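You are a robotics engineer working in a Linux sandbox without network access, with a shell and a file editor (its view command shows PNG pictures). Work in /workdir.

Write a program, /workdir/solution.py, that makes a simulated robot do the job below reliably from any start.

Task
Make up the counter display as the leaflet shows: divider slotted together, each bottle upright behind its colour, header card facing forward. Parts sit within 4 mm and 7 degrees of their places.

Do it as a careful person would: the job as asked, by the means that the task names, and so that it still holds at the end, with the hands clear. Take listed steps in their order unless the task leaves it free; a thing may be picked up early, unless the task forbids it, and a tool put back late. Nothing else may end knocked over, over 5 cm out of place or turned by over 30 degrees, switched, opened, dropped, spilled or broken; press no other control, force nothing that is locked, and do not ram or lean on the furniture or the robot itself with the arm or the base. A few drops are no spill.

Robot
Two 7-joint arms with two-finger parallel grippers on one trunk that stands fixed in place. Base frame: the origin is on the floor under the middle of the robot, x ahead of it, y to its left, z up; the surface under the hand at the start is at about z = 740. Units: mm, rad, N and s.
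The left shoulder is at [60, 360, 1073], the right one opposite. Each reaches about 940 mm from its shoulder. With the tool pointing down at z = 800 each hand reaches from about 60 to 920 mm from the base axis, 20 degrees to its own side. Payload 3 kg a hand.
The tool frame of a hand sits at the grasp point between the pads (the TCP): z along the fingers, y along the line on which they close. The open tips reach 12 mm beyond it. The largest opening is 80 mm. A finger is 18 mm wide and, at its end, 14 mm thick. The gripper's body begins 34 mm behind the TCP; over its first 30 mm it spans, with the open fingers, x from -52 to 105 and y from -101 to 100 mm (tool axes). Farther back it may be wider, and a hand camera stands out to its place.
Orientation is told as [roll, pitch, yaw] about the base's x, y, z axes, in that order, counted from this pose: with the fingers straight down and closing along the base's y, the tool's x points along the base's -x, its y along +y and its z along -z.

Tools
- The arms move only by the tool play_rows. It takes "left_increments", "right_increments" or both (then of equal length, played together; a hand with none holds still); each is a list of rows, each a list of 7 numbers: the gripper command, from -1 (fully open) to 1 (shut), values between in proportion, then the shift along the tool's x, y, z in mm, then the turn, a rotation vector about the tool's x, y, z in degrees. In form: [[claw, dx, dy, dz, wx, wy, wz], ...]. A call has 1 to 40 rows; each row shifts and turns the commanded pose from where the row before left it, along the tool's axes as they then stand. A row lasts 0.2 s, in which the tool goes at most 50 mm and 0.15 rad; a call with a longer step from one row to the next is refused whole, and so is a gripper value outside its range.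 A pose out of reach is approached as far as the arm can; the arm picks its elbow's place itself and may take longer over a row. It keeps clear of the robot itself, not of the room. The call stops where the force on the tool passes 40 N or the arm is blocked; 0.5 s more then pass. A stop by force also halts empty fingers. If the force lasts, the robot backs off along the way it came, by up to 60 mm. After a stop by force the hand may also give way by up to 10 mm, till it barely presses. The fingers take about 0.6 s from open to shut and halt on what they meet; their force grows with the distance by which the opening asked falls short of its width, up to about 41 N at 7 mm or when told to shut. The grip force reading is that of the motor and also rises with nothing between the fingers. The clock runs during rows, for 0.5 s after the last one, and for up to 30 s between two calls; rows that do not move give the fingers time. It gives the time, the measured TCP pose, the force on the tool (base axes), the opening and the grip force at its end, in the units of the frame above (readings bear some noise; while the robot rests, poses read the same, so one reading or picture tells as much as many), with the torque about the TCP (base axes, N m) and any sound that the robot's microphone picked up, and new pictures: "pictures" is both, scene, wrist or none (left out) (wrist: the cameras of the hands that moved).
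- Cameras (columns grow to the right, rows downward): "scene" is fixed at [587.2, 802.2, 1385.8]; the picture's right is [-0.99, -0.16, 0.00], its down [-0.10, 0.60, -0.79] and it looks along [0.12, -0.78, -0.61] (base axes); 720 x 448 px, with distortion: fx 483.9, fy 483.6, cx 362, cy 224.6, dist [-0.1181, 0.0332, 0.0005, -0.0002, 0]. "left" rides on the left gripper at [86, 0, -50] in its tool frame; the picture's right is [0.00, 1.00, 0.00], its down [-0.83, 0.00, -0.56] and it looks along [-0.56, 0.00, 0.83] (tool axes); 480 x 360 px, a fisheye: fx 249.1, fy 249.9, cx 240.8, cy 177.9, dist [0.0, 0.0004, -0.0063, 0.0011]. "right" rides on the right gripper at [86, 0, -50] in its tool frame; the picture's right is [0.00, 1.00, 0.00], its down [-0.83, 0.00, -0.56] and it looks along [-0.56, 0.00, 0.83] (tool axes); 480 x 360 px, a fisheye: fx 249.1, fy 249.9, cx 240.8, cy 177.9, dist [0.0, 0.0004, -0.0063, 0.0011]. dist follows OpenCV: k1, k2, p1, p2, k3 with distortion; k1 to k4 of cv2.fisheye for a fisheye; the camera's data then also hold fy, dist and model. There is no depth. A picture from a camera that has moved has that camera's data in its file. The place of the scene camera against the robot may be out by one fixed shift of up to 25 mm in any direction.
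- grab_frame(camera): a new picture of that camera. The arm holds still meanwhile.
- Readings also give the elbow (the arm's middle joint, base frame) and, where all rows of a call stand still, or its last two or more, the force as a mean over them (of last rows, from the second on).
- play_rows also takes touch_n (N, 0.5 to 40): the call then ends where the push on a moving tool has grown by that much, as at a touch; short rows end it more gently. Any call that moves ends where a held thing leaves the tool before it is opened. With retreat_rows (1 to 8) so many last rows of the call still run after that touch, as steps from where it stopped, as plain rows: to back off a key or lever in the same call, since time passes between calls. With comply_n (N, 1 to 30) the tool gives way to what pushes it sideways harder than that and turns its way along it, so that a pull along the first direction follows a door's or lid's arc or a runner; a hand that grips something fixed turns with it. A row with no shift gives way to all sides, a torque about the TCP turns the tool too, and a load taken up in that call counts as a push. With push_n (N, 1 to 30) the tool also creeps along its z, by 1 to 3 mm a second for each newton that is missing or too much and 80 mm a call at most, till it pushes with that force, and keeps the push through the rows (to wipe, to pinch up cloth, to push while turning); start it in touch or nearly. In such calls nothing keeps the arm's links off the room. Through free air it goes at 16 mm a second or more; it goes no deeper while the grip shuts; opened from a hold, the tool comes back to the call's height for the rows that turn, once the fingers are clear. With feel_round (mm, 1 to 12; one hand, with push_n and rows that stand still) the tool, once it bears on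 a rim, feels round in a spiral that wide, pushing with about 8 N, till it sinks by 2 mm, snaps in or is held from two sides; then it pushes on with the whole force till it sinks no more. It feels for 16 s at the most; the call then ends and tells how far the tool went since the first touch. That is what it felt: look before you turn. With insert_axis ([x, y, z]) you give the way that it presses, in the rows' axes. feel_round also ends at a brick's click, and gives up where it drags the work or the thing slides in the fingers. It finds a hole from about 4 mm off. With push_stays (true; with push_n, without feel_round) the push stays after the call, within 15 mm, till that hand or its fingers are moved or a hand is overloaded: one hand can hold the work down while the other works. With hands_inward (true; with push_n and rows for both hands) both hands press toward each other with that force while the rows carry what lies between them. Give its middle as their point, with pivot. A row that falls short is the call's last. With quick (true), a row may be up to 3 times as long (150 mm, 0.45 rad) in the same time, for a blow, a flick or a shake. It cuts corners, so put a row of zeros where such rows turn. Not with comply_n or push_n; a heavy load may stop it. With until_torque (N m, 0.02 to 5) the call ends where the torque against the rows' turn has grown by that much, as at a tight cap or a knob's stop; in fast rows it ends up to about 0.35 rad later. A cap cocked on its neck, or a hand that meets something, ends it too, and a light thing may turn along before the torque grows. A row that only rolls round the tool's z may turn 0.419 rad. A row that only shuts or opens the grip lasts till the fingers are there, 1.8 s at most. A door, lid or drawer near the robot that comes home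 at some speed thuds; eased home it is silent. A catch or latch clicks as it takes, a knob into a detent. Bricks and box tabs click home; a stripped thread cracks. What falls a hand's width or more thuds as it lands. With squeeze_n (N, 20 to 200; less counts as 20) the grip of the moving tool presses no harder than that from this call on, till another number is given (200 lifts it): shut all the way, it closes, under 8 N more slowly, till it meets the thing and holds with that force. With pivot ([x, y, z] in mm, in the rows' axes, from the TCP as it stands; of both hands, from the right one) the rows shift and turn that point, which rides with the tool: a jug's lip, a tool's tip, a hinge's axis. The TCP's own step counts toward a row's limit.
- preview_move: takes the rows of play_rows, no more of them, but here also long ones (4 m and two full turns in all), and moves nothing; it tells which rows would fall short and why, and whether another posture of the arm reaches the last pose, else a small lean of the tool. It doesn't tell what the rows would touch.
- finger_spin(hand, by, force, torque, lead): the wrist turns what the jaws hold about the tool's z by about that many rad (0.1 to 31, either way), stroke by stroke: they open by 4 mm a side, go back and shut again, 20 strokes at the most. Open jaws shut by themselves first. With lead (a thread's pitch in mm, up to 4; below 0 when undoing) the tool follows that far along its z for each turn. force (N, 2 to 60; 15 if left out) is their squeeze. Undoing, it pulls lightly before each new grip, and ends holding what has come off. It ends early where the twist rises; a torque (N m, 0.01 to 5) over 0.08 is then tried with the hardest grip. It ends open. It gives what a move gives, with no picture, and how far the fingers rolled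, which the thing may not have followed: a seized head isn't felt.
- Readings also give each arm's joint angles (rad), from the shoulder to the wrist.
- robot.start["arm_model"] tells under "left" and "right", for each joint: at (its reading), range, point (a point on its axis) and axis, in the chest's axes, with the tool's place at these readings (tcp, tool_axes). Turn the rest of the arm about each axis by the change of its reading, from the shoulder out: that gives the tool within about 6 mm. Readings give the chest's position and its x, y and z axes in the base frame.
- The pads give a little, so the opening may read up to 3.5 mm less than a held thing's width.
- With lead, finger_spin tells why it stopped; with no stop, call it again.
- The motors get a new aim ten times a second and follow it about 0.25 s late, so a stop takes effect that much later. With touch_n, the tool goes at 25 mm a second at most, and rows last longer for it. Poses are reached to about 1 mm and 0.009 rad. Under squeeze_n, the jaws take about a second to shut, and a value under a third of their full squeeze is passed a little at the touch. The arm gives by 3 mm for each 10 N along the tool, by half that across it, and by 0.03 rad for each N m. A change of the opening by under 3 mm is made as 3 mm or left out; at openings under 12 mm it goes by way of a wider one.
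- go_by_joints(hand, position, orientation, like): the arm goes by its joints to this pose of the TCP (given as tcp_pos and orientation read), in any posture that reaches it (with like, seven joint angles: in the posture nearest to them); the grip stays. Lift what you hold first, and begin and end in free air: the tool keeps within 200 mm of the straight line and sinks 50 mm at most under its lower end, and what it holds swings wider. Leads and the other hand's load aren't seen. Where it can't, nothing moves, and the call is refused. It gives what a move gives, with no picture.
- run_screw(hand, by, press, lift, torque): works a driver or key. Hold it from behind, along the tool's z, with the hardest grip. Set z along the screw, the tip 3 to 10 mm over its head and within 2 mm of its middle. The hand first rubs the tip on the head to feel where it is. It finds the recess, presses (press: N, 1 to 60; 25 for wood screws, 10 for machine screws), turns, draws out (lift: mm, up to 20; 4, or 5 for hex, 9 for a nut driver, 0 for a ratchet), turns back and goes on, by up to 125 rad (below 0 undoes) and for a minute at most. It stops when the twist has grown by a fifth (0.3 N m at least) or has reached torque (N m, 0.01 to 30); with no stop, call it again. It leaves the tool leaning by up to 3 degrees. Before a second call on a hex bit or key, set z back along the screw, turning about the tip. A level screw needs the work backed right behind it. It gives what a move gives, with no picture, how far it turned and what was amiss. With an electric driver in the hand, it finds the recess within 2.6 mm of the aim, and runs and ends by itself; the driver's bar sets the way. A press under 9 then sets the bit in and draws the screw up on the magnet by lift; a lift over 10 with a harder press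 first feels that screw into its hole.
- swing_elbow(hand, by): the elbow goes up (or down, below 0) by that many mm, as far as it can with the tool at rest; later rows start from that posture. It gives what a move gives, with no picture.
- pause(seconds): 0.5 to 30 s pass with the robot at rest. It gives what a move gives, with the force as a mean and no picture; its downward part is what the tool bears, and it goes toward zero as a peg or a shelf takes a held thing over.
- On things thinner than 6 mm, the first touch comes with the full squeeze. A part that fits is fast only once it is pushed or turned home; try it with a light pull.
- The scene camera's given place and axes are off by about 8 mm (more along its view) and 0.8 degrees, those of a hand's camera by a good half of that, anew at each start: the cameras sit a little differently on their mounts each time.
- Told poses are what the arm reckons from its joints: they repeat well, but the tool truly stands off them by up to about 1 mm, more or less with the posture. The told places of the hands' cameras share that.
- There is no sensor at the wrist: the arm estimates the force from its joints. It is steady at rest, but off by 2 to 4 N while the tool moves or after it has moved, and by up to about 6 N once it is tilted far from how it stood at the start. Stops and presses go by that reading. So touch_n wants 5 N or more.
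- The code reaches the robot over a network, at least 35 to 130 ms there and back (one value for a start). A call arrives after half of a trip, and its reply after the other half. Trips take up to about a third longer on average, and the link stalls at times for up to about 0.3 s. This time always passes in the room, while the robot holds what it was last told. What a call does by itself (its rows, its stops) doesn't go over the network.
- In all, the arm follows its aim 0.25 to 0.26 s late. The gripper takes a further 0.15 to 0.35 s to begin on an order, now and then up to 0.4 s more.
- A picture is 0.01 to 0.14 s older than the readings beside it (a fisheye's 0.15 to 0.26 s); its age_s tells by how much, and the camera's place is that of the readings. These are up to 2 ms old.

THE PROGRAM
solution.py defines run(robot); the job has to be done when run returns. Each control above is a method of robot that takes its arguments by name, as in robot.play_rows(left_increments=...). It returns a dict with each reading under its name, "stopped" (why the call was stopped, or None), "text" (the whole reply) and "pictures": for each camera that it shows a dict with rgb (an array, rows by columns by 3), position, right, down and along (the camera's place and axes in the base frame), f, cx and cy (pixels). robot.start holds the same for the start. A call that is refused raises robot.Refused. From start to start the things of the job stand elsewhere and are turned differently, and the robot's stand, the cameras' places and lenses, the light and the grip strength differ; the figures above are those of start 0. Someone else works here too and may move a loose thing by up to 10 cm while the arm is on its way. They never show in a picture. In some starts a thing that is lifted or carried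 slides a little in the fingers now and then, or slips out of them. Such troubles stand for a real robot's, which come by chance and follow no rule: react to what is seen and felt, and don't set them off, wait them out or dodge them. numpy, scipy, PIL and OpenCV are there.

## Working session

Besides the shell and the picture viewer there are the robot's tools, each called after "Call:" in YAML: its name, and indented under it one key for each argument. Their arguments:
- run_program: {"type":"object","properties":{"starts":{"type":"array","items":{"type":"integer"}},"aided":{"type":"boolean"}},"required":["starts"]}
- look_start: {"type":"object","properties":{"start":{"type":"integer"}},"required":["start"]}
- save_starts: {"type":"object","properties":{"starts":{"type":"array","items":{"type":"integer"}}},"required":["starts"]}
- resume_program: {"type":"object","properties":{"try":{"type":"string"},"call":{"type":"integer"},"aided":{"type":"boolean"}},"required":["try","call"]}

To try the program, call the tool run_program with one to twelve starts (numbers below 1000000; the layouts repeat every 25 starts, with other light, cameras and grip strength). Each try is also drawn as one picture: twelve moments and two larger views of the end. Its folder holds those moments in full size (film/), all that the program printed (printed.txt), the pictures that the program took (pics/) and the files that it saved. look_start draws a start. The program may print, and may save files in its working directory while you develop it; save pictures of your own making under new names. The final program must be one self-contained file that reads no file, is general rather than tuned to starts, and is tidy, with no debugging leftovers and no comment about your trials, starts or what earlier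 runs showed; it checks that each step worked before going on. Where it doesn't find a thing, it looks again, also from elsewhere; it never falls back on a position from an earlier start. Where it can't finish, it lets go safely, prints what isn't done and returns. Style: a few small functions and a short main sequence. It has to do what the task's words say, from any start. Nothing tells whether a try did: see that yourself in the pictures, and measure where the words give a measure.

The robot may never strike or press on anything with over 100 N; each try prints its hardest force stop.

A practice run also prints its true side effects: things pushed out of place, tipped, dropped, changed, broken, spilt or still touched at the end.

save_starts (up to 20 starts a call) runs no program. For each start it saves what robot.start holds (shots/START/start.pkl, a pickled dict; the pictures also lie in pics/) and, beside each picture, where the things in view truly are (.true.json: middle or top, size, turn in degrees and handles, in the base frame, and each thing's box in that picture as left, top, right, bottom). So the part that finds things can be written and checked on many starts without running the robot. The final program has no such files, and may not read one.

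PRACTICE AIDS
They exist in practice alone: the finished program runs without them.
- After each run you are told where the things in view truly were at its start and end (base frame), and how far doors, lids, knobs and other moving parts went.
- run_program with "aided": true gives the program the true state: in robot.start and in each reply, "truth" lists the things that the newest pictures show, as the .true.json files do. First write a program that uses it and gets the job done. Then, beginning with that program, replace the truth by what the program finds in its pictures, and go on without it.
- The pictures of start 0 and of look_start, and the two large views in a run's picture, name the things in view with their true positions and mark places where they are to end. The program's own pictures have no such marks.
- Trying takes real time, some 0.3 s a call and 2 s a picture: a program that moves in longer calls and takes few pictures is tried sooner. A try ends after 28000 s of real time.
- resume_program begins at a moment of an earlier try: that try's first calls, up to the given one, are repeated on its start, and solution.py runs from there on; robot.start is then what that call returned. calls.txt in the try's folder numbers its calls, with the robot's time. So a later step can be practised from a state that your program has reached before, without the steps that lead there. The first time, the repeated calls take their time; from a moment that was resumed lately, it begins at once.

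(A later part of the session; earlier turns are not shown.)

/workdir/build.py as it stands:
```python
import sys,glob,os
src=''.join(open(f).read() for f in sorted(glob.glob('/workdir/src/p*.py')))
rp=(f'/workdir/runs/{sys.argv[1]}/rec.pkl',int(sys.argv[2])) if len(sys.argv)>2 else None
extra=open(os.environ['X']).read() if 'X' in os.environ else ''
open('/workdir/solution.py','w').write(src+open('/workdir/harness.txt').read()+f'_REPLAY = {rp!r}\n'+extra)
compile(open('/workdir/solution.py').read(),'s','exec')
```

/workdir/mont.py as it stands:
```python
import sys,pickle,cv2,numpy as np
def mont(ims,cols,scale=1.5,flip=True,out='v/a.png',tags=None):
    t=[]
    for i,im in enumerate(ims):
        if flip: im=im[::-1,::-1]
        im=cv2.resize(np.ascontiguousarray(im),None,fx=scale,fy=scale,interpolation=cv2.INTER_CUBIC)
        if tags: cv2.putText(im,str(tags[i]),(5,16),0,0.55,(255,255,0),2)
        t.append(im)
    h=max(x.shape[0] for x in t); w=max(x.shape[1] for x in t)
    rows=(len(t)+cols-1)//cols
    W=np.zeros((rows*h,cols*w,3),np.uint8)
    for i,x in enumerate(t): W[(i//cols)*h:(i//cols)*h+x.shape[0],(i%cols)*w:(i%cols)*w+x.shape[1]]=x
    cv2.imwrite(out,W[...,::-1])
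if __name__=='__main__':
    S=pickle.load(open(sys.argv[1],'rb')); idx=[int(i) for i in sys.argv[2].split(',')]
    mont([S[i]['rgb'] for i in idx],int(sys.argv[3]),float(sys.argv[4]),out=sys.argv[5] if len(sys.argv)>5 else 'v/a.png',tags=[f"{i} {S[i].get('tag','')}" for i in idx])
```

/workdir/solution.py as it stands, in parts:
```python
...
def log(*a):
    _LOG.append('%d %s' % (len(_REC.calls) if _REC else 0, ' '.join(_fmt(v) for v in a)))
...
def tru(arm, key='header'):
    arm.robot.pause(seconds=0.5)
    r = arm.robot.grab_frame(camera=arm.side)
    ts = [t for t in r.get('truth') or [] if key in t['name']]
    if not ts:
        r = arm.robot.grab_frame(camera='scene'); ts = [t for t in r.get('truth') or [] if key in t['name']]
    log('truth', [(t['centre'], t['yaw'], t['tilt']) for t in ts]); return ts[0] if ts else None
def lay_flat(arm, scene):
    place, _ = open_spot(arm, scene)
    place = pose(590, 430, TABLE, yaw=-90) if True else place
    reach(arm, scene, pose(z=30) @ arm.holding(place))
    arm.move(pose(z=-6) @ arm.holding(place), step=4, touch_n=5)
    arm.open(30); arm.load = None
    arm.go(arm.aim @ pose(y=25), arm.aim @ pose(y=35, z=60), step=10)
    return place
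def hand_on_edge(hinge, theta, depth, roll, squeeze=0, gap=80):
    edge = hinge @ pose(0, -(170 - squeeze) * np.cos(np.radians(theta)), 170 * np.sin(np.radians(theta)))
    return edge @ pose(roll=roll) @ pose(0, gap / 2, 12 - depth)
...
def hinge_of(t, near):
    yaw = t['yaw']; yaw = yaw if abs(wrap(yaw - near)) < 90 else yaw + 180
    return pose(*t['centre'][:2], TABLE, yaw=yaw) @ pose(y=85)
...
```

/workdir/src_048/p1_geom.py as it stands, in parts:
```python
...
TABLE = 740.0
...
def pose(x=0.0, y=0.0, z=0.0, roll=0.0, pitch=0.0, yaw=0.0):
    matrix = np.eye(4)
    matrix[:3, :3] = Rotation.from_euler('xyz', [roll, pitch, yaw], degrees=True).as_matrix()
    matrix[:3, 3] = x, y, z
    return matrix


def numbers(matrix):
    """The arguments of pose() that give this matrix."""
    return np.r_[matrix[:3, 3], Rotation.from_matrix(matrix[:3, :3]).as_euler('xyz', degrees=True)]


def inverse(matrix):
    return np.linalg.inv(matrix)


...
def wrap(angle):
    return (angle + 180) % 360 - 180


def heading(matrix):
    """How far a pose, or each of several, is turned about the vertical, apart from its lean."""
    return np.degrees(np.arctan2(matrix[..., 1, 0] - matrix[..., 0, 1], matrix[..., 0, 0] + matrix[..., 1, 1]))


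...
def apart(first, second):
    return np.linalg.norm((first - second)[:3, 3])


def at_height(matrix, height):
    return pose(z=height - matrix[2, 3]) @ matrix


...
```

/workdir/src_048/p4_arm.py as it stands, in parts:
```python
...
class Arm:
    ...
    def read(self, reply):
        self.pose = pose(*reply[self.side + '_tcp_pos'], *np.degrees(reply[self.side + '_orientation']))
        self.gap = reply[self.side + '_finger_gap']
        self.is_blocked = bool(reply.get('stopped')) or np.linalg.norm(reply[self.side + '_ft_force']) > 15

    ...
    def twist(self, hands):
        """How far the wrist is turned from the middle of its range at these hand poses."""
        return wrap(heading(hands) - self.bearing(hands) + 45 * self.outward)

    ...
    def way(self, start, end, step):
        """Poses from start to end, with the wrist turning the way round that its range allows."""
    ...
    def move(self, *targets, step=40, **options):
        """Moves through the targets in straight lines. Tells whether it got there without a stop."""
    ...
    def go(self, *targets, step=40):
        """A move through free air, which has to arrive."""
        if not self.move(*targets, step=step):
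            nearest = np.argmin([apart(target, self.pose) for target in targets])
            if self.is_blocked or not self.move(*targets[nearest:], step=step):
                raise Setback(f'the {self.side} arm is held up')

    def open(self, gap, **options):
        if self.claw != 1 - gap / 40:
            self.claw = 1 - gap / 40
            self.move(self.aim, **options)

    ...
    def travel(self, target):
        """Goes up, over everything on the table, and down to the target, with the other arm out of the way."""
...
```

```bash
cd /workdir && W=190 ./lg 050 575 999 all | grep -v swing
```

```text
575 truth (((685.00 432.00 741.00) -89.00 90))
575 {'name': 'header card', 'centre': [685.0, 432.0, 741.0], 'size': [177.0, 3.0, 170.0], 'yaw': -89.0, 'tilt': 90, 'foot_top_z': [740.0, 743.0]}
575 goal [715.0 202.9 740.0 0.0 0.0 -164.4]
577   l [685.0 432.0 765.0 0.0 0.0 -89.0] e [0.0 1.1 0.8 0.2 0.0 0.1] g 79.90 F (-0.40 0.10 1.80) 
578   l [685.0 432.0 749.0 0.0 0.0 -89.0] e [-0.2 0.6 6.2 0.1 -0.1 0.1] g 79.90 F (-0.30 -0.50 0.60) TOUCH 12
579   l [685.6 432.2 754.7 0.1 -0.1 -88.9] e [-0.1 0.0 0.6 -0.0 0.0 -0.0] g 79.90 F (-0.30 -0.50 0.50) 
580   l [692.2 284.8 754.9 0.0 0.0 15.6] e [-0.9 -0.4 0.4 0.4 0.2 -0.3] g 79.90 F (0.70 -0.60 3.20) 
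581   l [692.0 284.6 900.0 0.1 0.0 15.5] e [-1.0 0.2 -0.5 0.2 0.2 -0.4] g 79.90 F (2.20 0.10 -0.60) 
583 truth (((669.00 373.00 741.00) -83.00 90))
583 want [692.2 284.8 740.0 0.0 0.0 -164.4]
584   l [691.7 284.6 990.0 0.1 0.1 15.4] e [-0.5 0.6 -0.3 0.1 0.2 -0.2] g 79.90 F (-0.10 -1.00 -0.20) 
586   l [615.9 366.5 791.2 2.5 0.0 -83.0] e [-0.3 -0.9 -0.6 0.0 -0.1 0.1] g 79.90 F (-0.30 -0.20 2.10) 
587   l [615.9 366.5 761.2 2.5 0.0 -83.0] e [0.0 -0.7 -0.2 0.0 -0.1 0.1] g 79.90 F (-0.10 0.60 1.90) 
588   l [615.9 366.5 745.2 2.5 0.0 -83.0] e [-0.1 -0.0 9.1 -0.4 0.0 0.1] g 79.90 F (0.70 1.30 1.80) TOUCH 11
589   l [615.5 366.5 754.6 2.1 0.0 -82.9] e [0.0 0.1 -0.2 0.1 0.0 -0.0] g 79.90 F (0.70 1.20 1.80) 
589 tip z 3.31
590   l [678.2 321.4 754.5 2.4 -0.1 -158.8] e [0.7 -0.1 -0.2 -0.3 0.2 0.1] g 79.90 F (-5.60 -0.70 5.80) 
591   l [682.9 318.0 754.5 2.5 0.0 -164.4] e [0.9 -0.8 -0.3 -0.5 0.2 -0.2] g 79.90 F (-3.90 -0.40 5.10) 
591 0
593 truth (((765.00 348.00 741.00) -95.00 90))
594   l [683.5 316.0 757.5 2.5 0.0 -164.4] e [-0.0 -0.0 -1.5 -0.2 0.3 -0.5] g 79.90 F (-1.40 -1.00 1.50) 
594 1
596 truth (((766.00 347.00 741.00) -95.00 90))
597   l [683.8 314.9 763.4 2.5 0.0 -164.4] e [-0.4 0.4 -1.3 -0.2 0.3 -0.5] g 79.90 F (-1.50 -1.60 1.20) 
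597 3
599 truth (((766.00 347.00 741.00) -95.00 90))
600   l [684.4 312.6 778.2 2.5 0.0 -164.4] e [-0.3 -0.5 -1.2 0.0 0.1 -0.2] g 79.90 F (-3.30 -0.80 -0.20) 
600 8
602 truth (((766.00 347.00 741.00) -95.00 90))
603   l [686.9 303.8 812.7 2.5 0.0 -164.4] e [-0.2 -0.1 -1.2 0.0 0.1 -0.2] g 79.90 F (-4.30 1.00 1.60) 
603 20
605 truth (((766.00 347.00 741.00) -95.00 90))
606   l [692.4 284.2 852.1 2.5 0.0 -164.4] e [0.4 -0.4 -0.7 0.0 0.1 -0.2] g 79.90 F (-0.50 0.70 0.00) 
606 35
608 truth (((766.00 347.00 741.00) -95.00 90))
609   l [700.1 256.2 884.8 2.5 0.0 -164.4] e [0.7 -0.5 -0.5 0.0 0.1 -0.2] g 79.90 F (1.20 0.00 1.40) 
609 50
611 truth (((766.00 347.00 741.00) -95.00 90))
612   l [706.3 233.9 896.3 2.5 0.0 -164.4] e [0.7 0.2 -0.2 0.0 0.1 -0.2] g 79.90 F (0.70 1.40 0.30) 
612 60
614 truth (((766.00 347.00 741.00) -95.00 90))
615   l [713.2 209.3 902.8 2.5 0.0 -164.4] e [0.0 0.1 -0.2 0.0 0.1 -0.2] g 79.90 F (-0.20 1.10 2.40) 
615 70
617 truth (((766.00 347.00 741.00) -95.00 90))
618   l [718.2 191.1 904.7 2.5 0.0 -164.4] e [0.2 -0.0 -0.2 0.0 0.1 -0.2] g 79.90 F (-1.00 1.30 0.60) 
618 77
620 truth (((766.00 347.00 741.00) -95.00 90))
621   l [718.2 191.1 904.7 2.5 0.0 -164.5] e [0.2 0.1 -0.1 0.0 0.1 0.3] g 0.00 F (-1.20 1.50 0.90) 
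623 truth (((766.00 347.00 741.00) -95.00 90))
625 truth (((724.00 166.00 752.00) -74.00 0))
625 STOPPED experiment over
626   l [718.1 191.1 990.0 2.5 0.1 -164.4] e [0.2 -0.7 -0.1 0.0 0.1 0.2] g 0.00 F (1.40 -0.50 -0.10) 
627 cpu 61.87
```

```bash
cd /workdir && python - <<'E'
s=open('x8a.txt').read()
s=s.replace("""    arm.go(pose(z=-0.5) @ arm.aim)
    z = arm.aim[2, 3]
    arm.move(*(at_height(h, z) for h in way[1:] @ grip), step=10)
""","""    arm.move(arm.aim, arm.aim, arm.aim, arm.aim, push_n=7)
    z = arm.aim[2, 3]
    arm.move(*(at_height(h, z) for h in way[1:] @ grip), step=10, push_n=7)
""").replace("""    hinge = hinge_of(t, heading(goal))
""","""    hinge = hinge_of(t, heading(goal))
    if apart(hinge, goal) > 20: return
""")
open('x8a.txt','w').write(s)
E
cat x8.txt x8a.txt > xx.txt; X=xx.txt python build.py 049_start230 575
```

```text
(no output)
```

Call:
resume_program:
  try: "049_start230"
  call: 575
  aided: true

```text
start 230: the program ran to its end; ended at 921 s after 10 calls; force stops 0; side effects: none; picture: runs/051_start230/film.png
truly, at the start (base frame, mm): counter box middle [770.0, -122.0, 771.0], turned -17.0 degrees; long divider strip middle [790.0, 183.0, 777.0], turned -75.0 degrees; short divider strip middle [631.0, 140.0, 777.0], turned -75.0 degrees; short divider strip middle [684.0, 154.0, 777.0], turned -75.0 degrees; short divider strip middle [737.0, 169.0, 777.0], turned -75.0 degrees; header card middle [842.0, 197.0, 833.0], turned -75.0 degrees; blue display bottle middle [616.0, -237.0, 797.0], turned -125.0 degrees; white display bottle middle [586.0, -332.0, 797.0], turned -52.0 degrees; pink display bottle middle [603.0, -412.0, 797.0], turned -117.0 degrees; orange display bottle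 middle [698.0, -289.0, 797.0], turned -102.0 degrees; blue display bottle middle [700.0, -502.0, 797.0], turned 42.0 degrees; white display bottle middle [839.0, -297.0, 797.0], turned 73.0 degrees; orange display bottle middle [927.0, -315.0, 797.0], turned -112.0 degrees; pink display bottle middle [815.0, -509.0, 797.0], turned -154.0 degrees; purple display bottle middle [725.0, -382.0, 797.0], turned -67.0 degrees; strip stand middle [737.0, 169.0, 752.0], turned -75.0 degrees
truly, at the end (base frame, mm): counter box middle [658.0, -62.0, 771.0], turned -20.0 degrees; long divider strip middle [657.0, -66.0, 773.0], turned 160.0 degrees; short divider strip middle [658.0, -66.0, 773.0], turned 70.0 degrees; short divider strip middle [615.0, -50.0, 773.0], turned 71.0 degrees; short divider strip middle [700.0, -81.0, 773.0], turned 71.0 degrees; header card middle [680.0, 340.0, 741.0], turned -66.0 degrees; blue display bottle middle [729.0, -67.0, 801.0], turned -113.0 degrees; white display bottle middle [644.0, -35.0, 801.0], turned -30.0 degrees; pink display bottle middle [601.0, -22.0, 801.0], turned -86.0 degrees; orange display bottle middle [686.0, -52.0, 801.0], turned -83.0 degrees; blue display bottle middle [715.0, -111.0, 801.0], turned 80.0 degrees; white display bottle middle [629.0, -79.0, 801.0], turned 94.0 degrees; orange display bottle middle [671.0, -95.0, 801.0], turned -90.0 degrees; pink display bottle middle [585.0, -65.0, 801.0], turned -118.0 degrees; purple display bottle middle [725.0, -382.0, 797.0], turned -67.0 degrees
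Stopped: experiment over.
Not in the display: the header.
```

```bash
cd /workdir && W=190 ./lg 051 577 999 all | grep -v swing
```

```text
577   l [685.0 432.0 765.0 0.0 0.0 -89.0] e [0.3 -0.4 0.0 0.1 0.0 0.1] g 79.90 F (-0.70 0.00 1.60) 
578   l [685.0 432.0 749.0 0.0 0.0 -89.0] e [0.2 0.1 6.6 0.1 -0.1 0.1] g 79.90 F (-0.70 -1.30 1.60) TOUCH 14
579   l [685.1 431.8 755.6 0.1 -0.1 -88.9] e [-0.1 0.3 -0.1 -0.1 0.1 -0.0] g 79.90 F (-2.90 -1.40 7.40) 
580   l [692.2 284.8 755.6 0.0 0.0 15.6] e [-0.2 -0.1 -0.4 0.3 0.0 0.1] g 79.90 F (1.80 2.20 5.40) 
581   l [692.1 284.7 900.0 0.1 0.0 15.6] e [-0.7 -0.2 -0.9 0.2 -0.1 0.1] g 79.90 F (0.00 1.50 0.70) 
583 truth (((680.00 340.00 741.00) -66.00 90))
583 want [692.2 284.8 740.0 0.0 0.0 -164.4]
583 STOPPED experiment over
584   l [692.0 284.7 990.0 0.1 -0.0 15.6] e [0.1 0.6 -1.7 0.2 0.0 0.1] g 79.90 F (-0.30 0.20 0.20) 
585 cpu 47.99
```

```bash
cd /workdir && python - <<'E'
s=open('x8a.txt').read()
i=s.index("    hinge = hinge_of(t, heading(goal))")
s=s[:i]+"""    hinge = pose(*t['centre'][:2], TABLE, yaw=t['yaw'] - 90) @ pose(y=81.5)
    wall = scene.stand.place @ pose(-30, 0, 0, yaw=-90)
    wall = wall @ pose((inverse(wall) @ hinge @ pose(y=-85))[0, 3], -7)
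    log('hinge', numbers(hinge), 'wall', numbers(wall))
    turn = min((pose(yaw=turn) for turn in (0, 180)), key=lambda g: abs(arm.twist(hinge @ g)))
    h0 = hand_on_edge(hinge, 0, 2.5, 2.5, -8) @ turn
    arm.travel(pose(z=40) @ h0)
    arm.go(pose(z=10) @ h0, step=15)
    arm.move(pose(z=-6) @ h0, step=1, touch_n=5)
    dz = arm.aim[2, 3] - h0[2, 3]; log('tip z', dz)
    for theta, depth, squeeze in ((0, 2.5, 3), (1, 2.5, 5), (3, 2.5, 6), (8, 2.5, 7), (20, 2.5, 8), (35, 2.5, 9), (50, 2.5, 10), (60, 8, 10), (70, 14, 10), (77, 18, 10)):
        arm.move(pose(z=dz) @ hand_on_edge(wall, theta, depth, 2.5, squeeze) @ turn, step=4); log(theta); tru(arm)
    arm.open(0); tru(arm); tru(arm, 'stand')
"""
open('x8a.txt','w').write(s)
E
cat x8.txt x8a.txt > xx.txt; X=xx.txt python build.py 051_start230 583
```

```text
(no output)
```

Call:
resume_program:
  try: "051_start230"
  call: 583
  aided: true

```text
start 230: the program ran to its end; ended at 996 s after 42 calls; force stops 0; side effects: none; picture: runs/052_start230/film.png
truly, at the start (base frame, mm): counter box middle [770.0, -122.0, 771.0], turned -17.0 degrees; long divider strip middle [790.0, 183.0, 777.0], turned -75.0 degrees; short divider strip middle [631.0, 140.0, 777.0], turned -75.0 degrees; short divider strip middle [684.0, 154.0, 777.0], turned -75.0 degrees; short divider strip middle [737.0, 169.0, 777.0], turned -75.0 degrees; header card middle [842.0, 197.0, 833.0], turned -75.0 degrees; blue display bottle middle [616.0, -237.0, 797.0], turned -125.0 degrees; white display bottle middle [586.0, -332.0, 797.0], turned -52.0 degrees; pink display bottle middle [603.0, -412.0, 797.0], turned -117.0 degrees; orange display bottle middle [698.0, -289.0, 797.0], turned -102.0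 degrees; blue display bottle middle [700.0, -502.0, 797.0], turned 42.0 degrees; white display bottle middle [839.0, -297.0, 797.0], turned 73.0 degrees; orange display bottle middle [927.0, -315.0, 797.0], turned -112.0 degrees; pink display bottle middle [815.0, -509.0, 797.0], turned -154.0 degrees; purple display bottle middle [725.0, -382.0, 797.0], turned -67.0 degrees; strip stand middle [737.0, 169.0, 752.0], turned -75.0 degrees
truly, at the end (base frame, mm): counter box middle [658.0, -62.0, 771.0], turned -20.0 degrees; long divider strip middle [657.0, -66.0, 773.0], turned 160.0 degrees; short divider strip middle [658.0, -66.0, 773.0], turned 70.0 degrees; short divider strip middle [615.0, -50.0, 773.0], turned 71.0 degrees; short divider strip middle [700.0, -81.0, 773.0], turned 71.0 degrees; header card middle [700.0, 276.0, 741.0], turned -73.0 degrees; blue display bottle middle [729.0, -67.0, 801.0], turned -113.0 degrees; white display bottle middle [644.0, -35.0, 801.0], turned -30.0 degrees; pink display bottle middle [601.0, -22.0, 801.0], turned -86.0 degrees; orange display bottle middle [686.0, -52.0, 801.0], turned -83.0 degrees; blue display bottle middle [715.0, -111.0, 801.0], turned 80.0 degrees; white display bottle middle [629.0, -79.0, 801.0], turned 94.0 degrees; orange display bottle middle [671.0, -95.0, 801.0], turned -90.0 degrees; pink display bottle middle [585.0, -65.0, 801.0], turned -118.0 degrees; purple display bottle middle [725.0, -382.0, 797.0], turned -67.0 degrees
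Stopped: experiment over.
Not in the display: the header.
```

```bash
cd /workdir && W=150 ./lg 052 583 999 all | grep -v -e swing -e '^[0-9]* [0-9]*$'
```

```text
583 truth (((680.00 340.00 741.00) -66.00 90))
583 want [692.2 284.8 740.0 0.0 0.0 -164.4]
583 hinge [713.1 265.5 740.0 0.0 0.0 -156.0] wall [717.7 202.6 740.0 0.0 0.0 -164.4]
584   l [692.0 284.7 990.0 0.1 -0.0 15.6] e [-0.3 0.7 -1.4 0.2 0.0 0.1] g 79.90 F (-1.10 2.40 -0.20) 
586   l [656.8 392.0 791.2 -2.5 0.0 24.0] e [-0.1 0.2 0.4 -0.2 0.0 0.3] g 79.90 F (-0.40 -0.70 1.70) 
587   l [656.8 392.0 761.2 -2.5 0.0 24.0] e [-0.7 0.2 0.5 -0.2 0.0 0.3] g 79.90 F (-0.60 -0.70 1.10) 
588   l [656.8 392.0 745.2 -2.5 0.0 24.0] e [-0.5 -0.1 9.8 -0.1 0.1 0.3] g 79.90 F (-0.50 -0.90 1.40) TOUCH 10
588 tip z 3.76
589   l [683.5 325.4 755.0 -2.5 0.0 15.6] e [-0.2 -0.8 -0.7 0.5 -0.1 -0.0] g 79.90 F (0.10 2.90 2.50) 
591 truth (((700.00 278.00 741.00) -73.00 90))
592   l [684.1 323.5 758.0 -2.5 0.0 15.6] e [-0.6 -1.1 -0.6 0.3 -0.1 -0.1] g 79.90 F (0.60 3.10 0.90) 
594 truth (((700.00 276.00 743.00) -73.00 90))
595   l [684.4 322.3 763.9 -2.5 0.0 15.6] e [0.2 -0.8 -1.0 0.3 -0.2 -0.2] g 79.90 F (0.40 2.30 0.50) 
597 truth (((700.00 276.00 741.00) -73.00 90))
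598   l [685.0 320.0 778.7 -2.5 0.0 15.6] e [-0.2 -0.5 -0.6 -0.1 0.0 -0.1] g 79.90 F (0.60 1.20 0.40) 
600 truth (((700.00 276.00 741.00) -73.00 90))
601   l [687.5 311.2 813.1 -2.5 0.0 15.6] e [-0.1 -0.1 -0.6 -0.1 0.0 -0.1] g 79.90 F (0.00 1.10 1.00) 
603 truth (((700.00 276.00 741.00) -73.00 90))
604   l [692.9 291.6 852.5 -2.5 0.0 15.6] e [-0.2 0.3 -0.3 -0.1 0.0 -0.1] g 79.90 F (-0.60 1.30 1.50) 
606 truth (((700.00 276.00 741.00) -73.00 90))
607   l [700.7 263.6 885.2 -2.5 0.0 15.6] e [-0.7 0.2 0.1 -0.1 0.0 -0.1] g 79.90 F (-0.30 1.10 0.00) 
609 truth (((700.00 276.00 741.00) -73.00 90))
610   l [706.9 241.4 896.7 -2.5 0.0 15.6] e [-0.1 -0.4 0.4 -0.1 0.0 -0.1] g 79.90 F (-0.50 0.70 0.80) 
612 truth (((700.00 276.00 741.00) -73.00 90))
613   l [713.8 216.8 903.3 -2.5 0.0 15.6] e [-0.1 -0.4 0.3 -0.1 0.0 -0.1] g 79.90 F (-0.60 2.50 2.10) 
615 truth (((700.00 276.00 741.00) -73.00 90))
616   l [718.8 198.6 905.2 -2.5 0.0 15.6] e [-0.3 -0.5 0.2 -0.1 0.0 -0.1] g 79.90 F (-0.30 1.30 1.10) 
618 truth (((700.00 276.00 741.00) -73.00 90))
619   l [718.8 198.4 905.2 -2.5 -0.0 15.5] e [-0.2 -0.1 0.6 -0.1 0.0 -0.1] g 0.00 F (-0.40 1.40 1.20) 
621 truth (((700.00 276.00 741.00) -73.00 90))
623 truth (((725.00 160.00 752.00) -73.00 0))
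623 STOPPED experiment over
624   l [718.8 198.4 990.0 -2.5 -0.0 15.5] e [-0.3 0.5 0.5 -0.0 0.0 -0.1] g 0.00 F (-0.60 -1.10 0.70) 
625 cpu 56.47
```

```bash
cd /workdir && python - <<'E'
s=open('x8a.txt').read()
i=s.index("    for theta, depth, squeeze in")
s=s[:i]+"""    for leg in (((0, 2.5, 5), (2, 2.5, 11), (10, 2.5, 20), (25, 2.5, 30), (40, 2.5, 35), (52, 2.5, 38)), ((60, 8, 38), (70, 14, 38), (77, 18, 38))):
        arm.move(*(pose(z=dz) @ hand_on_edge(wall @ pose(y=squeeze), theta, depth, 2.5) @ turn for theta, depth, squeeze in leg), step=8); tru(arm)
    arm.open(0); tru(arm); tru(arm, 'stand')
"""
open('x8a.txt','w').write(s)
E
cat x8.txt x8a.txt > xx.txt; X=xx.txt python build.py 051_start230 583
```

```text
(no output)
```

Call:
resume_program:
  try: "051_start230"
  call: 583
  aided: true

```text
start 230: the program ran to its end; ended at 974 s after 18 calls; force stops 0; side effects: none; picture: runs/053_start230/film.png
truly, at the start (base frame, mm): counter box middle [770.0, -122.0, 771.0], turned -17.0 degrees; long divider strip middle [790.0, 183.0, 777.0], turned -75.0 degrees; short divider strip middle [631.0, 140.0, 777.0], turned -75.0 degrees; short divider strip middle [684.0, 154.0, 777.0], turned -75.0 degrees; short divider strip middle [737.0, 169.0, 777.0], turned -75.0 degrees; header card middle [842.0, 197.0, 833.0], turned -75.0 degrees; blue display bottle middle [616.0, -237.0, 797.0], turned -125.0 degrees; white display bottle middle [586.0, -332.0, 797.0], turned -52.0 degrees; pink display bottle middle [603.0, -412.0, 797.0], turned -117.0 degrees; orange display bottle middle [698.0, -289.0, 797.0], turned -102.0 degrees; blue display bottle middle [700.0, -502.0, 797.0], turned 42.0 degrees; white display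 bottle middle [839.0, -297.0, 797.0], turned 73.0 degrees; orange display bottle middle [927.0, -315.0, 797.0], turned -112.0 degrees; pink display bottle middle [815.0, -509.0, 797.0], turned -154.0 degrees; purple display bottle middle [725.0, -382.0, 797.0], turned -67.0 degrees; strip stand middle [737.0, 169.0, 752.0], turned -75.0 degrees
truly, at the end (base frame, mm): counter box middle [658.0, -62.0, 771.0], turned -20.0 degrees; long divider strip middle [657.0, -66.0, 773.0], turned 160.0 degrees; short divider strip middle [658.0, -66.0, 773.0], turned 70.0 degrees; short divider strip middle [615.0, -50.0, 773.0], turned 71.0 degrees; short divider strip middle [700.0, -81.0, 773.0], turned 71.0 degrees; header card middle [704.0, 260.0, 741.0], turned -74.0 degrees; blue display bottle middle [729.0, -67.0, 801.0], turned -113.0 degrees; white display bottle middle [644.0, -35.0, 801.0], turned -30.0 degrees; pink display bottle middle [601.0, -22.0, 801.0], turned -86.0 degrees; orange display bottle middle [686.0, -52.0, 801.0], turned -83.0 degrees; blue display bottle middle [715.0, -111.0, 801.0], turned 80.0 degrees; white display bottle middle [629.0, -79.0, 801.0], turned 94.0 degrees; orange display bottle middle [671.0, -95.0, 801.0], turned -90.0 degrees; pink display bottle middle [585.0, -65.0, 801.0], turned -118.0 degrees; purple display bottle middle [725.0, -382.0, 797.0], turned -67.0 degrees
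Stopped: experiment over.
Not in the display: the header.
```

```bash
cd /workdir && W=150 ./lg 053 588 999 all | grep -v -e swing -e '^[0-9]* [0-9]*$'
```

```text
588   l [656.8 392.0 745.2 -2.5 0.0 24.0] e [-0.5 -0.1 9.3 0.3 0.2 0.3] g 79.90 F (-1.40 -0.50 2.50) TOUCH 8
588 tip z 3.26
589   l [710.4 228.8 888.5 -2.5 0.0 15.6] e [-1.0 0.5 0.4 -0.2 -0.2 0.0] g 79.90 F (-1.20 0.70 1.90) 
591 truth (((704.00 260.00 741.00) -74.00 90))
592   l [728.4 164.1 904.7 -2.5 0.0 15.6] e [-1.2 0.1 0.7 -0.2 -0.2 0.0] g 79.90 F (0.30 0.70 0.80) 
594 truth (((704.00 260.00 741.00) -74.00 90))
595   l [728.1 164.1 904.8 -2.5 -0.1 15.6] e [-0.8 0.3 0.7 -0.1 -0.2 0.0] g 0.00 F (0.40 0.80 0.70) 
597 truth (((704.00 260.00 741.00) -74.00 90))
599 truth (((729.00 144.00 752.00) -74.00 0))
599 STOPPED experiment over
600   l [727.9 164.1 990.0 -2.6 -0.1 15.6] e [-0.6 1.0 -0.2 -0.1 -0.1 0.0] g 0.00 F (-0.30 0.40 1.80) 
601 cpu 49.44
```

```bash
cd /workdir && sed -i 's/place = pose(590, 430, TABLE, yaw=-90) if True else place/place = scene.box.place @ pose(0, -80, yaw=180)/' x8.txt && cat > x8a.txt <<'E'
def experiment(arm, scene, place, t):
    yaw = t['yaw']; yaw = yaw if abs(wrap(yaw - heading(scene.box.place))) < 90 else yaw + 180
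    hinge = pose(*t['centre'][:2], TABLE, yaw=yaw) @ pose(y=85)
    wall = scene.box.place @ pose(0, -50.5)
    wall = wall @ pose((inverse(wall) @ hinge @ pose(y=-85))[0, 3])
    log('hinge', numbers(hinge), 'wall', numbers(wall))
    turn = min((pose(yaw=turn) for turn in (0, 180)), key=lambda g: abs(arm.twist(hinge @ g)))
    h0 = hand_on_edge(hinge, 0, 2.5, 2.5, -8) @ turn
    arm.travel(pose(z=40) @ h0)
    arm.go(pose(z=10) @ h0, step=15)
    arm.move(pose(z=-6) @ h0, step=1, touch_n=5)
    dz = arm.aim[2, 3] - h0[2, 3]; log('tip z', dz)
    for leg in (((0, 2.5, 4), (2, 2.5, 6), (10, 2.5, 9)), ((25, 2.5, 13),), ((40, 2.5, 16), (52, 2.5, 18)), ((60, 8, 18), (70, 14, 18), (77, 18, 18))):
        arm.move(*(pose(z=dz) @ hand_on_edge(wall @ pose(y=squeeze), theta, depth, 2.5) @ turn for theta, depth, squeeze in leg), step=6); tru(arm)
    arm.open(0); tru(arm); tru(arm, 'box')
E
cat x8.txt x8a.txt > xx.txt; X=xx.txt python build.py 048_start228 537
```

```text
(no output)
```

Call:
resume_program:
  try: "048_start228"
  call: 537
  aided: true

```text
start 228: the program ran to its end; ended at 1213 s after 309 calls; force stops 1, the hardest at 40 N; side effects: none; picture: runs/054_start228/film.png
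truly, at the start (base frame, mm): counter box middle [620.0, 122.0, 771.0], turned 101.0 degrees; long divider strip middle [747.0, 333.0, 777.0], turned -87.0 degrees; short divider strip middle [582.0, 324.0, 777.0], turned -87.0 degrees; short divider strip middle [637.0, 327.0, 777.0], turned -87.0 degrees; short divider strip middle [692.0, 330.0, 777.0], turned -87.0 degrees; header card middle [800.0, 336.0, 833.0], turned -87.0 degrees; blue display bottle middle [496.0, -132.0, 797.0], turned -148.0 degrees; white display bottle middle [488.0, -215.0, 797.0], turned -98.0 degrees; pink display bottle middle [509.0, -339.0, 797.0], turned -86.0 degrees; orange display bottle middle [639.0, -82.0, 797.0], turned -100.0 degrees; blue display bottle middle [575.0, -327.0, 797.0], turned -89.0 degrees; white display bottle middle [720.0, -70.0, 797.0], turned -100.0 degrees; orange display bottle middle [715.0, -258.0, 797.0], turned -112.0 degrees; pink display bottle middle [774.0, -321.0, 797.0], turned -95.0 degrees; purple display bottle middle [575.0, -232.0, 797.0], turned -67.0 degrees; strip stand middle [692.0, 330.0, 752.0], turned -87.0 degrees
truly, at the end (base frame, mm): counter box middle [569.0, 67.0, 771.0], turned 70.0 degrees; long divider strip middle [572.0, 66.0, 773.0], turned 69.0 degrees; short divider strip middle [572.0, 66.0, 773.0], turned 160.0 degrees; short divider strip middle [556.0, 24.0, 773.0], turned 161.0 degrees; short divider strip middle [588.0, 108.0, 773.0], turned 160.0 degrees; header card middle [706.0, 1.0, 754.0], turned -98.0 degrees; blue display bottle middle [575.0, 137.0, 801.0], turned -62.0 degrees; white display bottle middle [584.0, 37.0, 801.0], turned -2.0 degrees; pink display bottle middle [526.0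, 10.0, 801.0], turned 26.0 degrees; orange display bottle middle [559.0, 95.0, 801.0], turned -11.0 degrees; blue display bottle middle [618.0, 122.0, 801.0], turned 22.0 degrees; white display bottle middle [542.0, 54.0, 801.0], turned -9.0 degrees; orange display bottle middle [602.0, 80.0, 801.0], turned -6.0 degrees; pink display bottle middle [569.0, -6.0, 801.0], turned 16.0 degrees; purple display bottle middle [575.0, -232.0, 797.0], turned -67.0 degrees
Stopped: the header was dropped and does not lie where it can be picked up.
Not in the display: the header.
```

```bash
cd /workdir && W=150 ./lg 054 537 999 all | grep -v -e swing -e '^[0-9]* [0-9]*$'
```

```text
537 drawn 0.95 0.33
537 box [568.6 66.4 740.0 0.0 0.0 69.6] stand [689.8 330.2 740.0 0.0 0.0 -86.9]
538   l [657.5 76.1 913.2 0.0 0.1 -110.4] e [0.3 0.3 0.4 0.1 -0.2 0.2] g 3.10 F (-1.50 -0.10 -1.30) 
539   l [657.5 76.1 877.2 0.0 0.1 -110.4] e [0.6 0.5 6.1 0.0 -0.2 -0.3] g 3.10 F (-2.10 0.00 -0.20) TOUCH 10
540   l [657.8 75.3 883.3 0.0 -0.1 -110.7] e [0.0 0.0 0.0 -0.0 0.0 -0.0] g 29.90 F (-1.80 0.00 -0.50) 
541   l [690.6 63.0 943.3 0.0 -0.1 -110.7] e [0.2 -0.5 0.5 -0.0 0.0 -0.0] g 29.90 F (-3.50 0.40 -0.40) 
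542   l [690.4 63.0 990.0 0.0 -0.1 -110.7] e [-0.4 -0.4 0.0 -0.0 0.0 0.0] g 29.90 F (-2.60 -1.00 -0.50) 
543   l [690.4 63.2 990.0 0.0 -0.1 -110.7] e [-0.2 -0.3 0.2 0.1 0.0 -0.0] g 79.90 F (-2.60 -0.40 -0.20) 
545 truth (((706.00 1.00 762.00) -98.00 79))
545 {'name': 'header card', 'centre': [706.0, 1.0, 762.0], 'size': [177.0, 3.0, 170.0], 'yaw': -98.0, 'tilt': 79, 'foot_top_z': [740.0, 784.0]}
545 hinge [621.8 12.8 740.0 0.0 0.0 82.0] wall [611.2 36.3 740.0 0.0 0.0 69.6]
547   l [758.9 -6.4 791.2 -2.5 0.0 -98.0] e [-1.1 -6.0 47.7 0.2 -0.0 0.1] g 79.90 F (-0.60 1.60 -0.20) stopped in row 5 (left hand): the force on the 
547 SETBACK the left arm is held up
548   l [738.7 3.9 990.0 -2.3 0.0 -97.9] e [-0.1 -0.1 0.8 -0.0 0.0 -0.0] g 79.90 F (-2.80 0.30 -1.60) 
551 confirm stand [690.0 330.5 -86.7] moved [-0.4 0.2 0.2] 0.95
551 find_card header [-71.4 109.3 5.6 1.3 -3.3 -0.0] 0.06
554 confirm stand [689.9 330.9 -86.8] moved [-0.4 -0.0 -0.1] 0.93
554 find_card header [-80.0 109.7 5.1 3.1 -3.3 -0.0] 0.05
557 confirm stand [689.8 330.6 -86.7] moved [0.3 -0.2 0.1] 0.97
557 find_card header [-75.5 109.6 5.4 -0.6 -3.3 0.0] 0.08
581 fallen [770.0 -315.0 740.0 0.0 0.0 175.0] 0.30
581 SETBACK the header was dropped and does not lie where it can be picked up
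584 confirm stand [690.1 330.8 -86.7] moved [-0.2 0.3 0.0] 0.96
584 find_card header [-73.4 108.8 5.5 0.6 -3.3 0.0] 0.08
587 confirm stand [689.8 330.7 -86.8] moved [0.1 -0.3 -0.1] 0.92
587 find_card header [-79.3 111.4 5.1 -1.2 -3.3 0.0] 0.06
590 confirm stand [690.0 330.7 -86.8] moved [0.1 0.2 -0.0] 0.96
590 find_card header [-66.6 110.7 5.9 -1.6 -3.3 0.0] 0.06
614 fallen [835.0 -380.0 740.0 0.0 0.0 95.0] 0.31
614 SETBACK the header was dropped and does not lie where it can be picked up
617 confirm stand [689.8 330.7 -86.7] moved [-0.0 -0.2 0.1] 0.96
617 find_card header [-72.8 109.7 5.5 2.8 -3.3 0.0] 0.06
620 confirm stand [689.9 331.0 -86.8] moved [-0.3 0.1 -0.1] 0.93
620 find_card header [-81.2 109.7 5.0 2.0 -3.3 0.0] 0.07
623 confirm stand [690.0 330.3 -86.7] moved [0.6 0.1 0.1] 0.96
623 find_card header [-78.1 109.9 5.2 2.3 -3.3 -0.0] 0.08
647 fallen [770.0 -320.0 740.0 0.0 0.0 170.0] 0.30
647 SETBACK the header was dropped and does not lie where it can be picked up
650 confirm stand [690.2 331.0 -86.7] moved [-0.6 0.3 0.0] 0.96
650 find_card header [-73.5 109.3 5.5 3.0 -3.3 0.0] 0.08
653 confirm stand [690.1 330.9 -86.9] moved [0.1 -0.2 -0.1] 0.93
653 find_card header [-70.3 109.4 5.7 2.0 -3.3 -0.0] 0.08
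656 confirm stand [690.1 330.6 -86.7] moved [0.2 0.0 0.1] 0.97
656 find_card header [-68.9 109.8 5.8 -2.6 -3.3 -0.0] 0.07
680 fallen [770.0 -310.0 740.0 0.0 0.0 175.0] 0.30
680 SETBACK the header was dropped and does not lie where it can be picked up
683 confirm stand [690.0 330.5 -86.7] moved [0.1 -0.1 0.0] 0.97
683 find_card header [-73.2 109.7 5.5 0.6 -3.3 0.0] 0.05
686 confirm stand [690.1 330.6 -86.8] moved [-0.1 0.1 -0.1] 0.92
686 find_card header [-73.2 109.2 5.5 2.9 -3.3 0.0] 0.06
689 confirm stand [690.0 330.8 -86.7] moved [-0.2 -0.1 0.1] 0.97
689 find_card header [-82.9 109.1 4.9 1.2 -3.3 -0.0] 0.11
713 fallen [775.0 -275.0 740.0 0.0 0.0 150.0] 0.31
713 SETBACK the header was dropped and does not lie where it can be picked up
716 confirm stand [690.2 330.8 -86.7] moved [0.0 0.3 -0.0] 0.97
716 find_card header [-70.6 110.6 5.7 0.3 -3.3 -0.0] 0.08
719 confirm stand [690.2 330.8 -86.8] moved [0.0 0.0 -0.0] 0.94
719 find_card header [-80.1 109.9 5.1 -0.5 -3.3 0.0] 0.05
722 confirm stand [689.9 330.9 -86.7] moved [-0.1 -0.3 0.1] 0.95
722 find_card header [-87.4 109.0 4.6 2.3 -3.3 0.0] 0.12
746 fallen [820.0 -380.0 740.0 0.0 0.0 80.0] 0.31
746 SETBACK the header was dropped and does not lie where it can be picked up
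749 confirm stand [689.9 330.8 -86.7] moved [0.0 -0.0 -0.0] 0.95
749 find_card header [-96.8 109.6 4.1 0.3 -3.3 0.0] 0.07
752 confirm stand [689.9 330.9 -86.9] moved [-0.1 0.0 -0.1] 0.93
752 find_card header [-79.1 109.4 5.2 -2.0 -3.3 0.0] 0.05
755 confirm stand [689.9 330.7 -86.7] moved [0.2 -0.0 0.2] 0.96
755 find_card header [-78.3 110.4 5.2 3.2 -3.3 0.0] 0.14
779 fallen [775.0 -325.0 740.0 0.0 0.0 5.0] 0.31
779 SETBACK the header was dropped and does not lie where it can be picked up
782 confirm stand [689.9 330.8 -86.8] moved [-0.1 -0.0 -0.1] 0.94
782 find_card header [-73.3 109.3 5.5 1.1 -3.3 0.0] 0.06
785 confirm stand [689.8 331.0 -86.8] moved [-0.1 -0.1 -0.1] 0.91
785 find_card header [-81.5 108.9 5.0 1.1 -3.3 0.0] 0.07
788 confirm stand [690.2 330.6 -86.7] moved [0.4 0.3 0.2] 0.96
788 find_card header [-65.8 110.7 5.9 -2.4 -3.3 0.0] 0.07
812 fallen [775.0 -325.0 740.0 0.0 0.0 5.0] 0.31
812 SETBACK the header was dropped and does not lie where it can be picked up
815 confirm stand [690.0 330.8 -86.7] moved [-0.3 -0.2 -0.0] 0.95
815 find_card header [-70.3 110.5 5.7 0.6 -3.3 0.0] 0.06
818 confirm stand [689.9 330.9 -86.8] moved [-0.0 -0.1 -0.1] 0.94
818 find_card header [-80.0 109.2 5.1 1.2 -3.3 0.0] 0.08
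821 confirm stand [690.0 330.8 -86.7] moved [0.1 0.1 0.1] 0.97
821 find_card header [-84.5 109.3 4.8 2.4 -3.3 0.0] 0.11
845 fallen [770.0 -320.0 740.0 0.0 0.0 170.0] 0.31
845 SETBACK the header was dropped and does not lie where it can be picked up
845 STOPPED the header was dropped and does not lie where it can be picked up
846 cpu 62.30
```

```bash
cd /workdir && python rp.py 054 545,566,569 3 0.85
```

```text
(no output)
```

View /workdir/v/a.png

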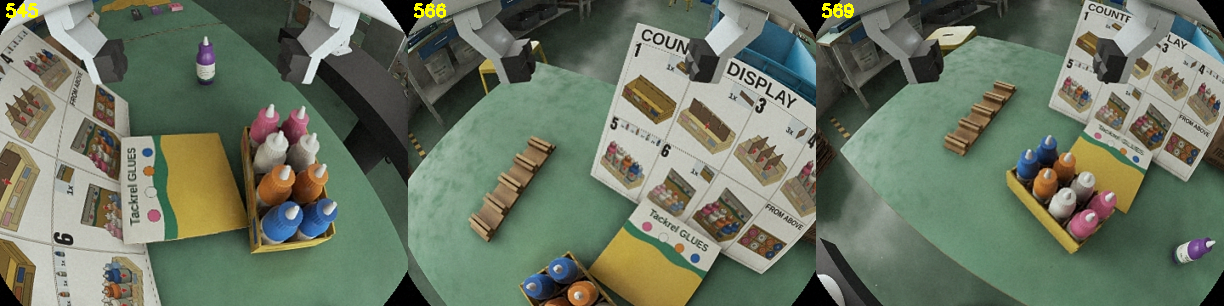

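```bash
cd /workdir && sed -i 's/place = scene.box.place @ pose(0, -80, yaw=180)/place = scene.box.place @ pose(-115, 30, yaw=90)/' x8.txt && python - <<'E'
s=open('x8.txt').read()
s=s.replace("    experiment(arm, scene, place, t)\n","    with contextlib.suppress(Setback): experiment(arm, scene, place, t)\n")
open('x8.txt','w').write(s)
s=open('x8a.txt').read()
s=s.replace("heading(scene.box.place))","heading(scene.box.place) + 90)").replace("pose(0, -50.5)","pose(-92.5, 0, yaw=-90)")
open('x8a.txt','w').write(s)
E
cat x8.txt x8a.txt > xx.txt; X=xx.txt python build.py 048_start228 537
```

```text
(no output)
```

Call:
resume_program:
  try: "048_start228"
  call: 537
  aided: true

```text
start 228: the program ran to its end; ended at 836 s after 31 calls; force stops 0; side effects: none; picture: runs/055_start228/film.png
truly, at the start (base frame, mm): counter box middle [620.0, 122.0, 771.0], turned 101.0 degrees; long divider strip middle [747.0, 333.0, 777.0], turned -87.0 degrees; short divider strip middle [582.0, 324.0, 777.0], turned -87.0 degrees; short divider strip middle [637.0, 327.0, 777.0], turned -87.0 degrees; short divider strip middle [692.0, 330.0, 777.0], turned -87.0 degrees; header card middle [800.0, 336.0, 833.0], turned -87.0 degrees; blue display bottle middle [496.0, -132.0, 797.0], turned -148.0 degrees; white display bottle middle [488.0, -215.0, 797.0], turned -98.0 degrees; pink display bottle middle [509.0, -339.0, 797.0], turned -86.0 degrees; orange display bottle middle [639.0, -82.0, 797.0], turned -100.0 degrees; blue display bottle middle [575.0, -327.0, 797.0], turned -89.0 degrees; white display bottle middle [720.0, -70.0, 797.0], turned -100.0 degrees; orange display bottle middle [715.0, -258.0, 797.0], turned -112.0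 degrees; pink display bottle middle [774.0, -321.0, 797.0], turned -95.0 degrees; purple display bottle middle [575.0, -232.0, 797.0], turned -67.0 degrees; strip stand middle [692.0, 330.0, 752.0], turned -87.0 degrees
truly, at the end (base frame, mm): counter box middle [572.0, 75.0, 771.0], turned 69.0 degrees; long divider strip middle [576.0, 74.0, 773.0], turned 69.0 degrees; short divider strip middle [576.0, 74.0, 773.0], turned 159.0 degrees; short divider strip middle [560.0, 32.0, 773.0], turned 160.0 degrees; short divider strip middle [592.0, 116.0, 773.0], turned 159.0 degrees; header card middle [484.0, -81.0, 741.0], turned 159.0 degrees; blue display bottle middle [580.0, 145.0, 801.0], turned -62.0 degrees; white display bottle middle [587.0, 45.0, 801.0], turned -3.0 degrees; pink display bottle middle [529.0, 19.0, 801.0], turned 25.0 degrees; orange display bottle middle [563.0, 103.0, 801.0], turned -11.0 degrees; blue display bottle middle [622.0, 129.0, 801.0], turned 21.0 degrees; white display bottle middle [546.0, 62.0, 801.0], turned -9.0 degrees; orange display bottle middle [606.0, 87.0, 801.0], turned -7.0 degrees; pink display bottle middle [572.0, 2.0, 801.0], turned 15.0 degrees; purple display bottle middle [575.0, -232.0, 797.0], turned -67.0 degrees
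Stopped: experiment over.
Not in the display: the header.
```

```bash
cd /workdir && W=130 ./lg 055 544 999 all | grep -v -e swing -e '^[0-9]* [0-9]*$' | head -30
```

```text
545 truth (((470.00 -122.00 741.00) 160.00 90))
545 {'name': 'header card', 'centre': [470.0, -122.0, 741.0], 'size': [177.0, 3.0, 170.0], 'yaw': 160.0, 'tilt': 90, 'foot_top_z':
545 hinge [499.1 -42.1 740.0 0.0 0.0 -20.0] wall [511.3 -11.0 740.0 0.0 0.0 -20.4]
547   l [451.7 -172.2 791.2 2.5 0.0 -20.0] e [-0.2 -0.4 -0.2 0.0 -0.0 -0.2] g 79.90 F (-1.10 0.60 1.20) 
548   l [451.7 -172.2 761.2 2.5 0.0 -20.0] e [0.2 -0.8 -0.5 -0.0 0.1 0.3] g 79.90 F (-1.10 0.90 1.00) 
549   l [451.7 -172.2 745.2 2.5 0.0 -20.0] e [0.2 0.8 9.1 -0.4 0.0 0.2] g 79.90 F (-0.60 0.00 0.50) TOUCH 11
549 tip z 3.16
550   l [469.9 -122.4 783.9 2.5 0.0 -20.4] e [-0.2 -1.2 0.7 0.5 0.0 0.0] g 80.10 F (-3.20 -1.80 -0.10) 
552 truth (((485.00 -81.00 756.00) 159.00 80))
553   l [475.9 -106.1 826.2 2.5 0.0 -20.4] e [-0.3 -0.6 1.1 0.6 0.0 0.0] g 79.90 F (-2.50 0.40 -0.70) 
555 truth (((484.00 -81.00 741.00) 159.00 90))
556   l [494.9 -55.1 888.4 2.5 0.0 -20.4] e [0.3 -0.4 0.8 0.1 0.2 0.1] g 79.90 F (-2.20 1.30 -1.50) 
558 truth (((484.00 -81.00 741.00) 159.00 90))
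559   l [518.3 7.7 904.6 2.5 0.0 -20.4] e [-0.4 -0.3 1.8 0.0 0.1 0.1] g 79.90 F (-2.20 -0.10 -0.70) 
561 truth (((484.00 -81.00 741.00) 159.00 90))
562   l [518.2 7.7 905.0 2.5 0.0 -20.4] e [-0.3 -0.5 1.3 0.1 0.2 -0.0] g 0.00 F (-2.20 0.00 -0.70) 
564 truth (((484.00 -81.00 741.00) 159.00 90))
566 truth (((572.00 75.00 771.00) 69.00 0))
566 STOPPED experiment over
567   l [518.0 7.6 990.0 2.5 0.1 -20.4] e [0.4 -0.1 0.5 0.1 0.2 -0.0] g 0.00 F (-2.00 1.90 -0.30) 
568 cpu 42.02
```

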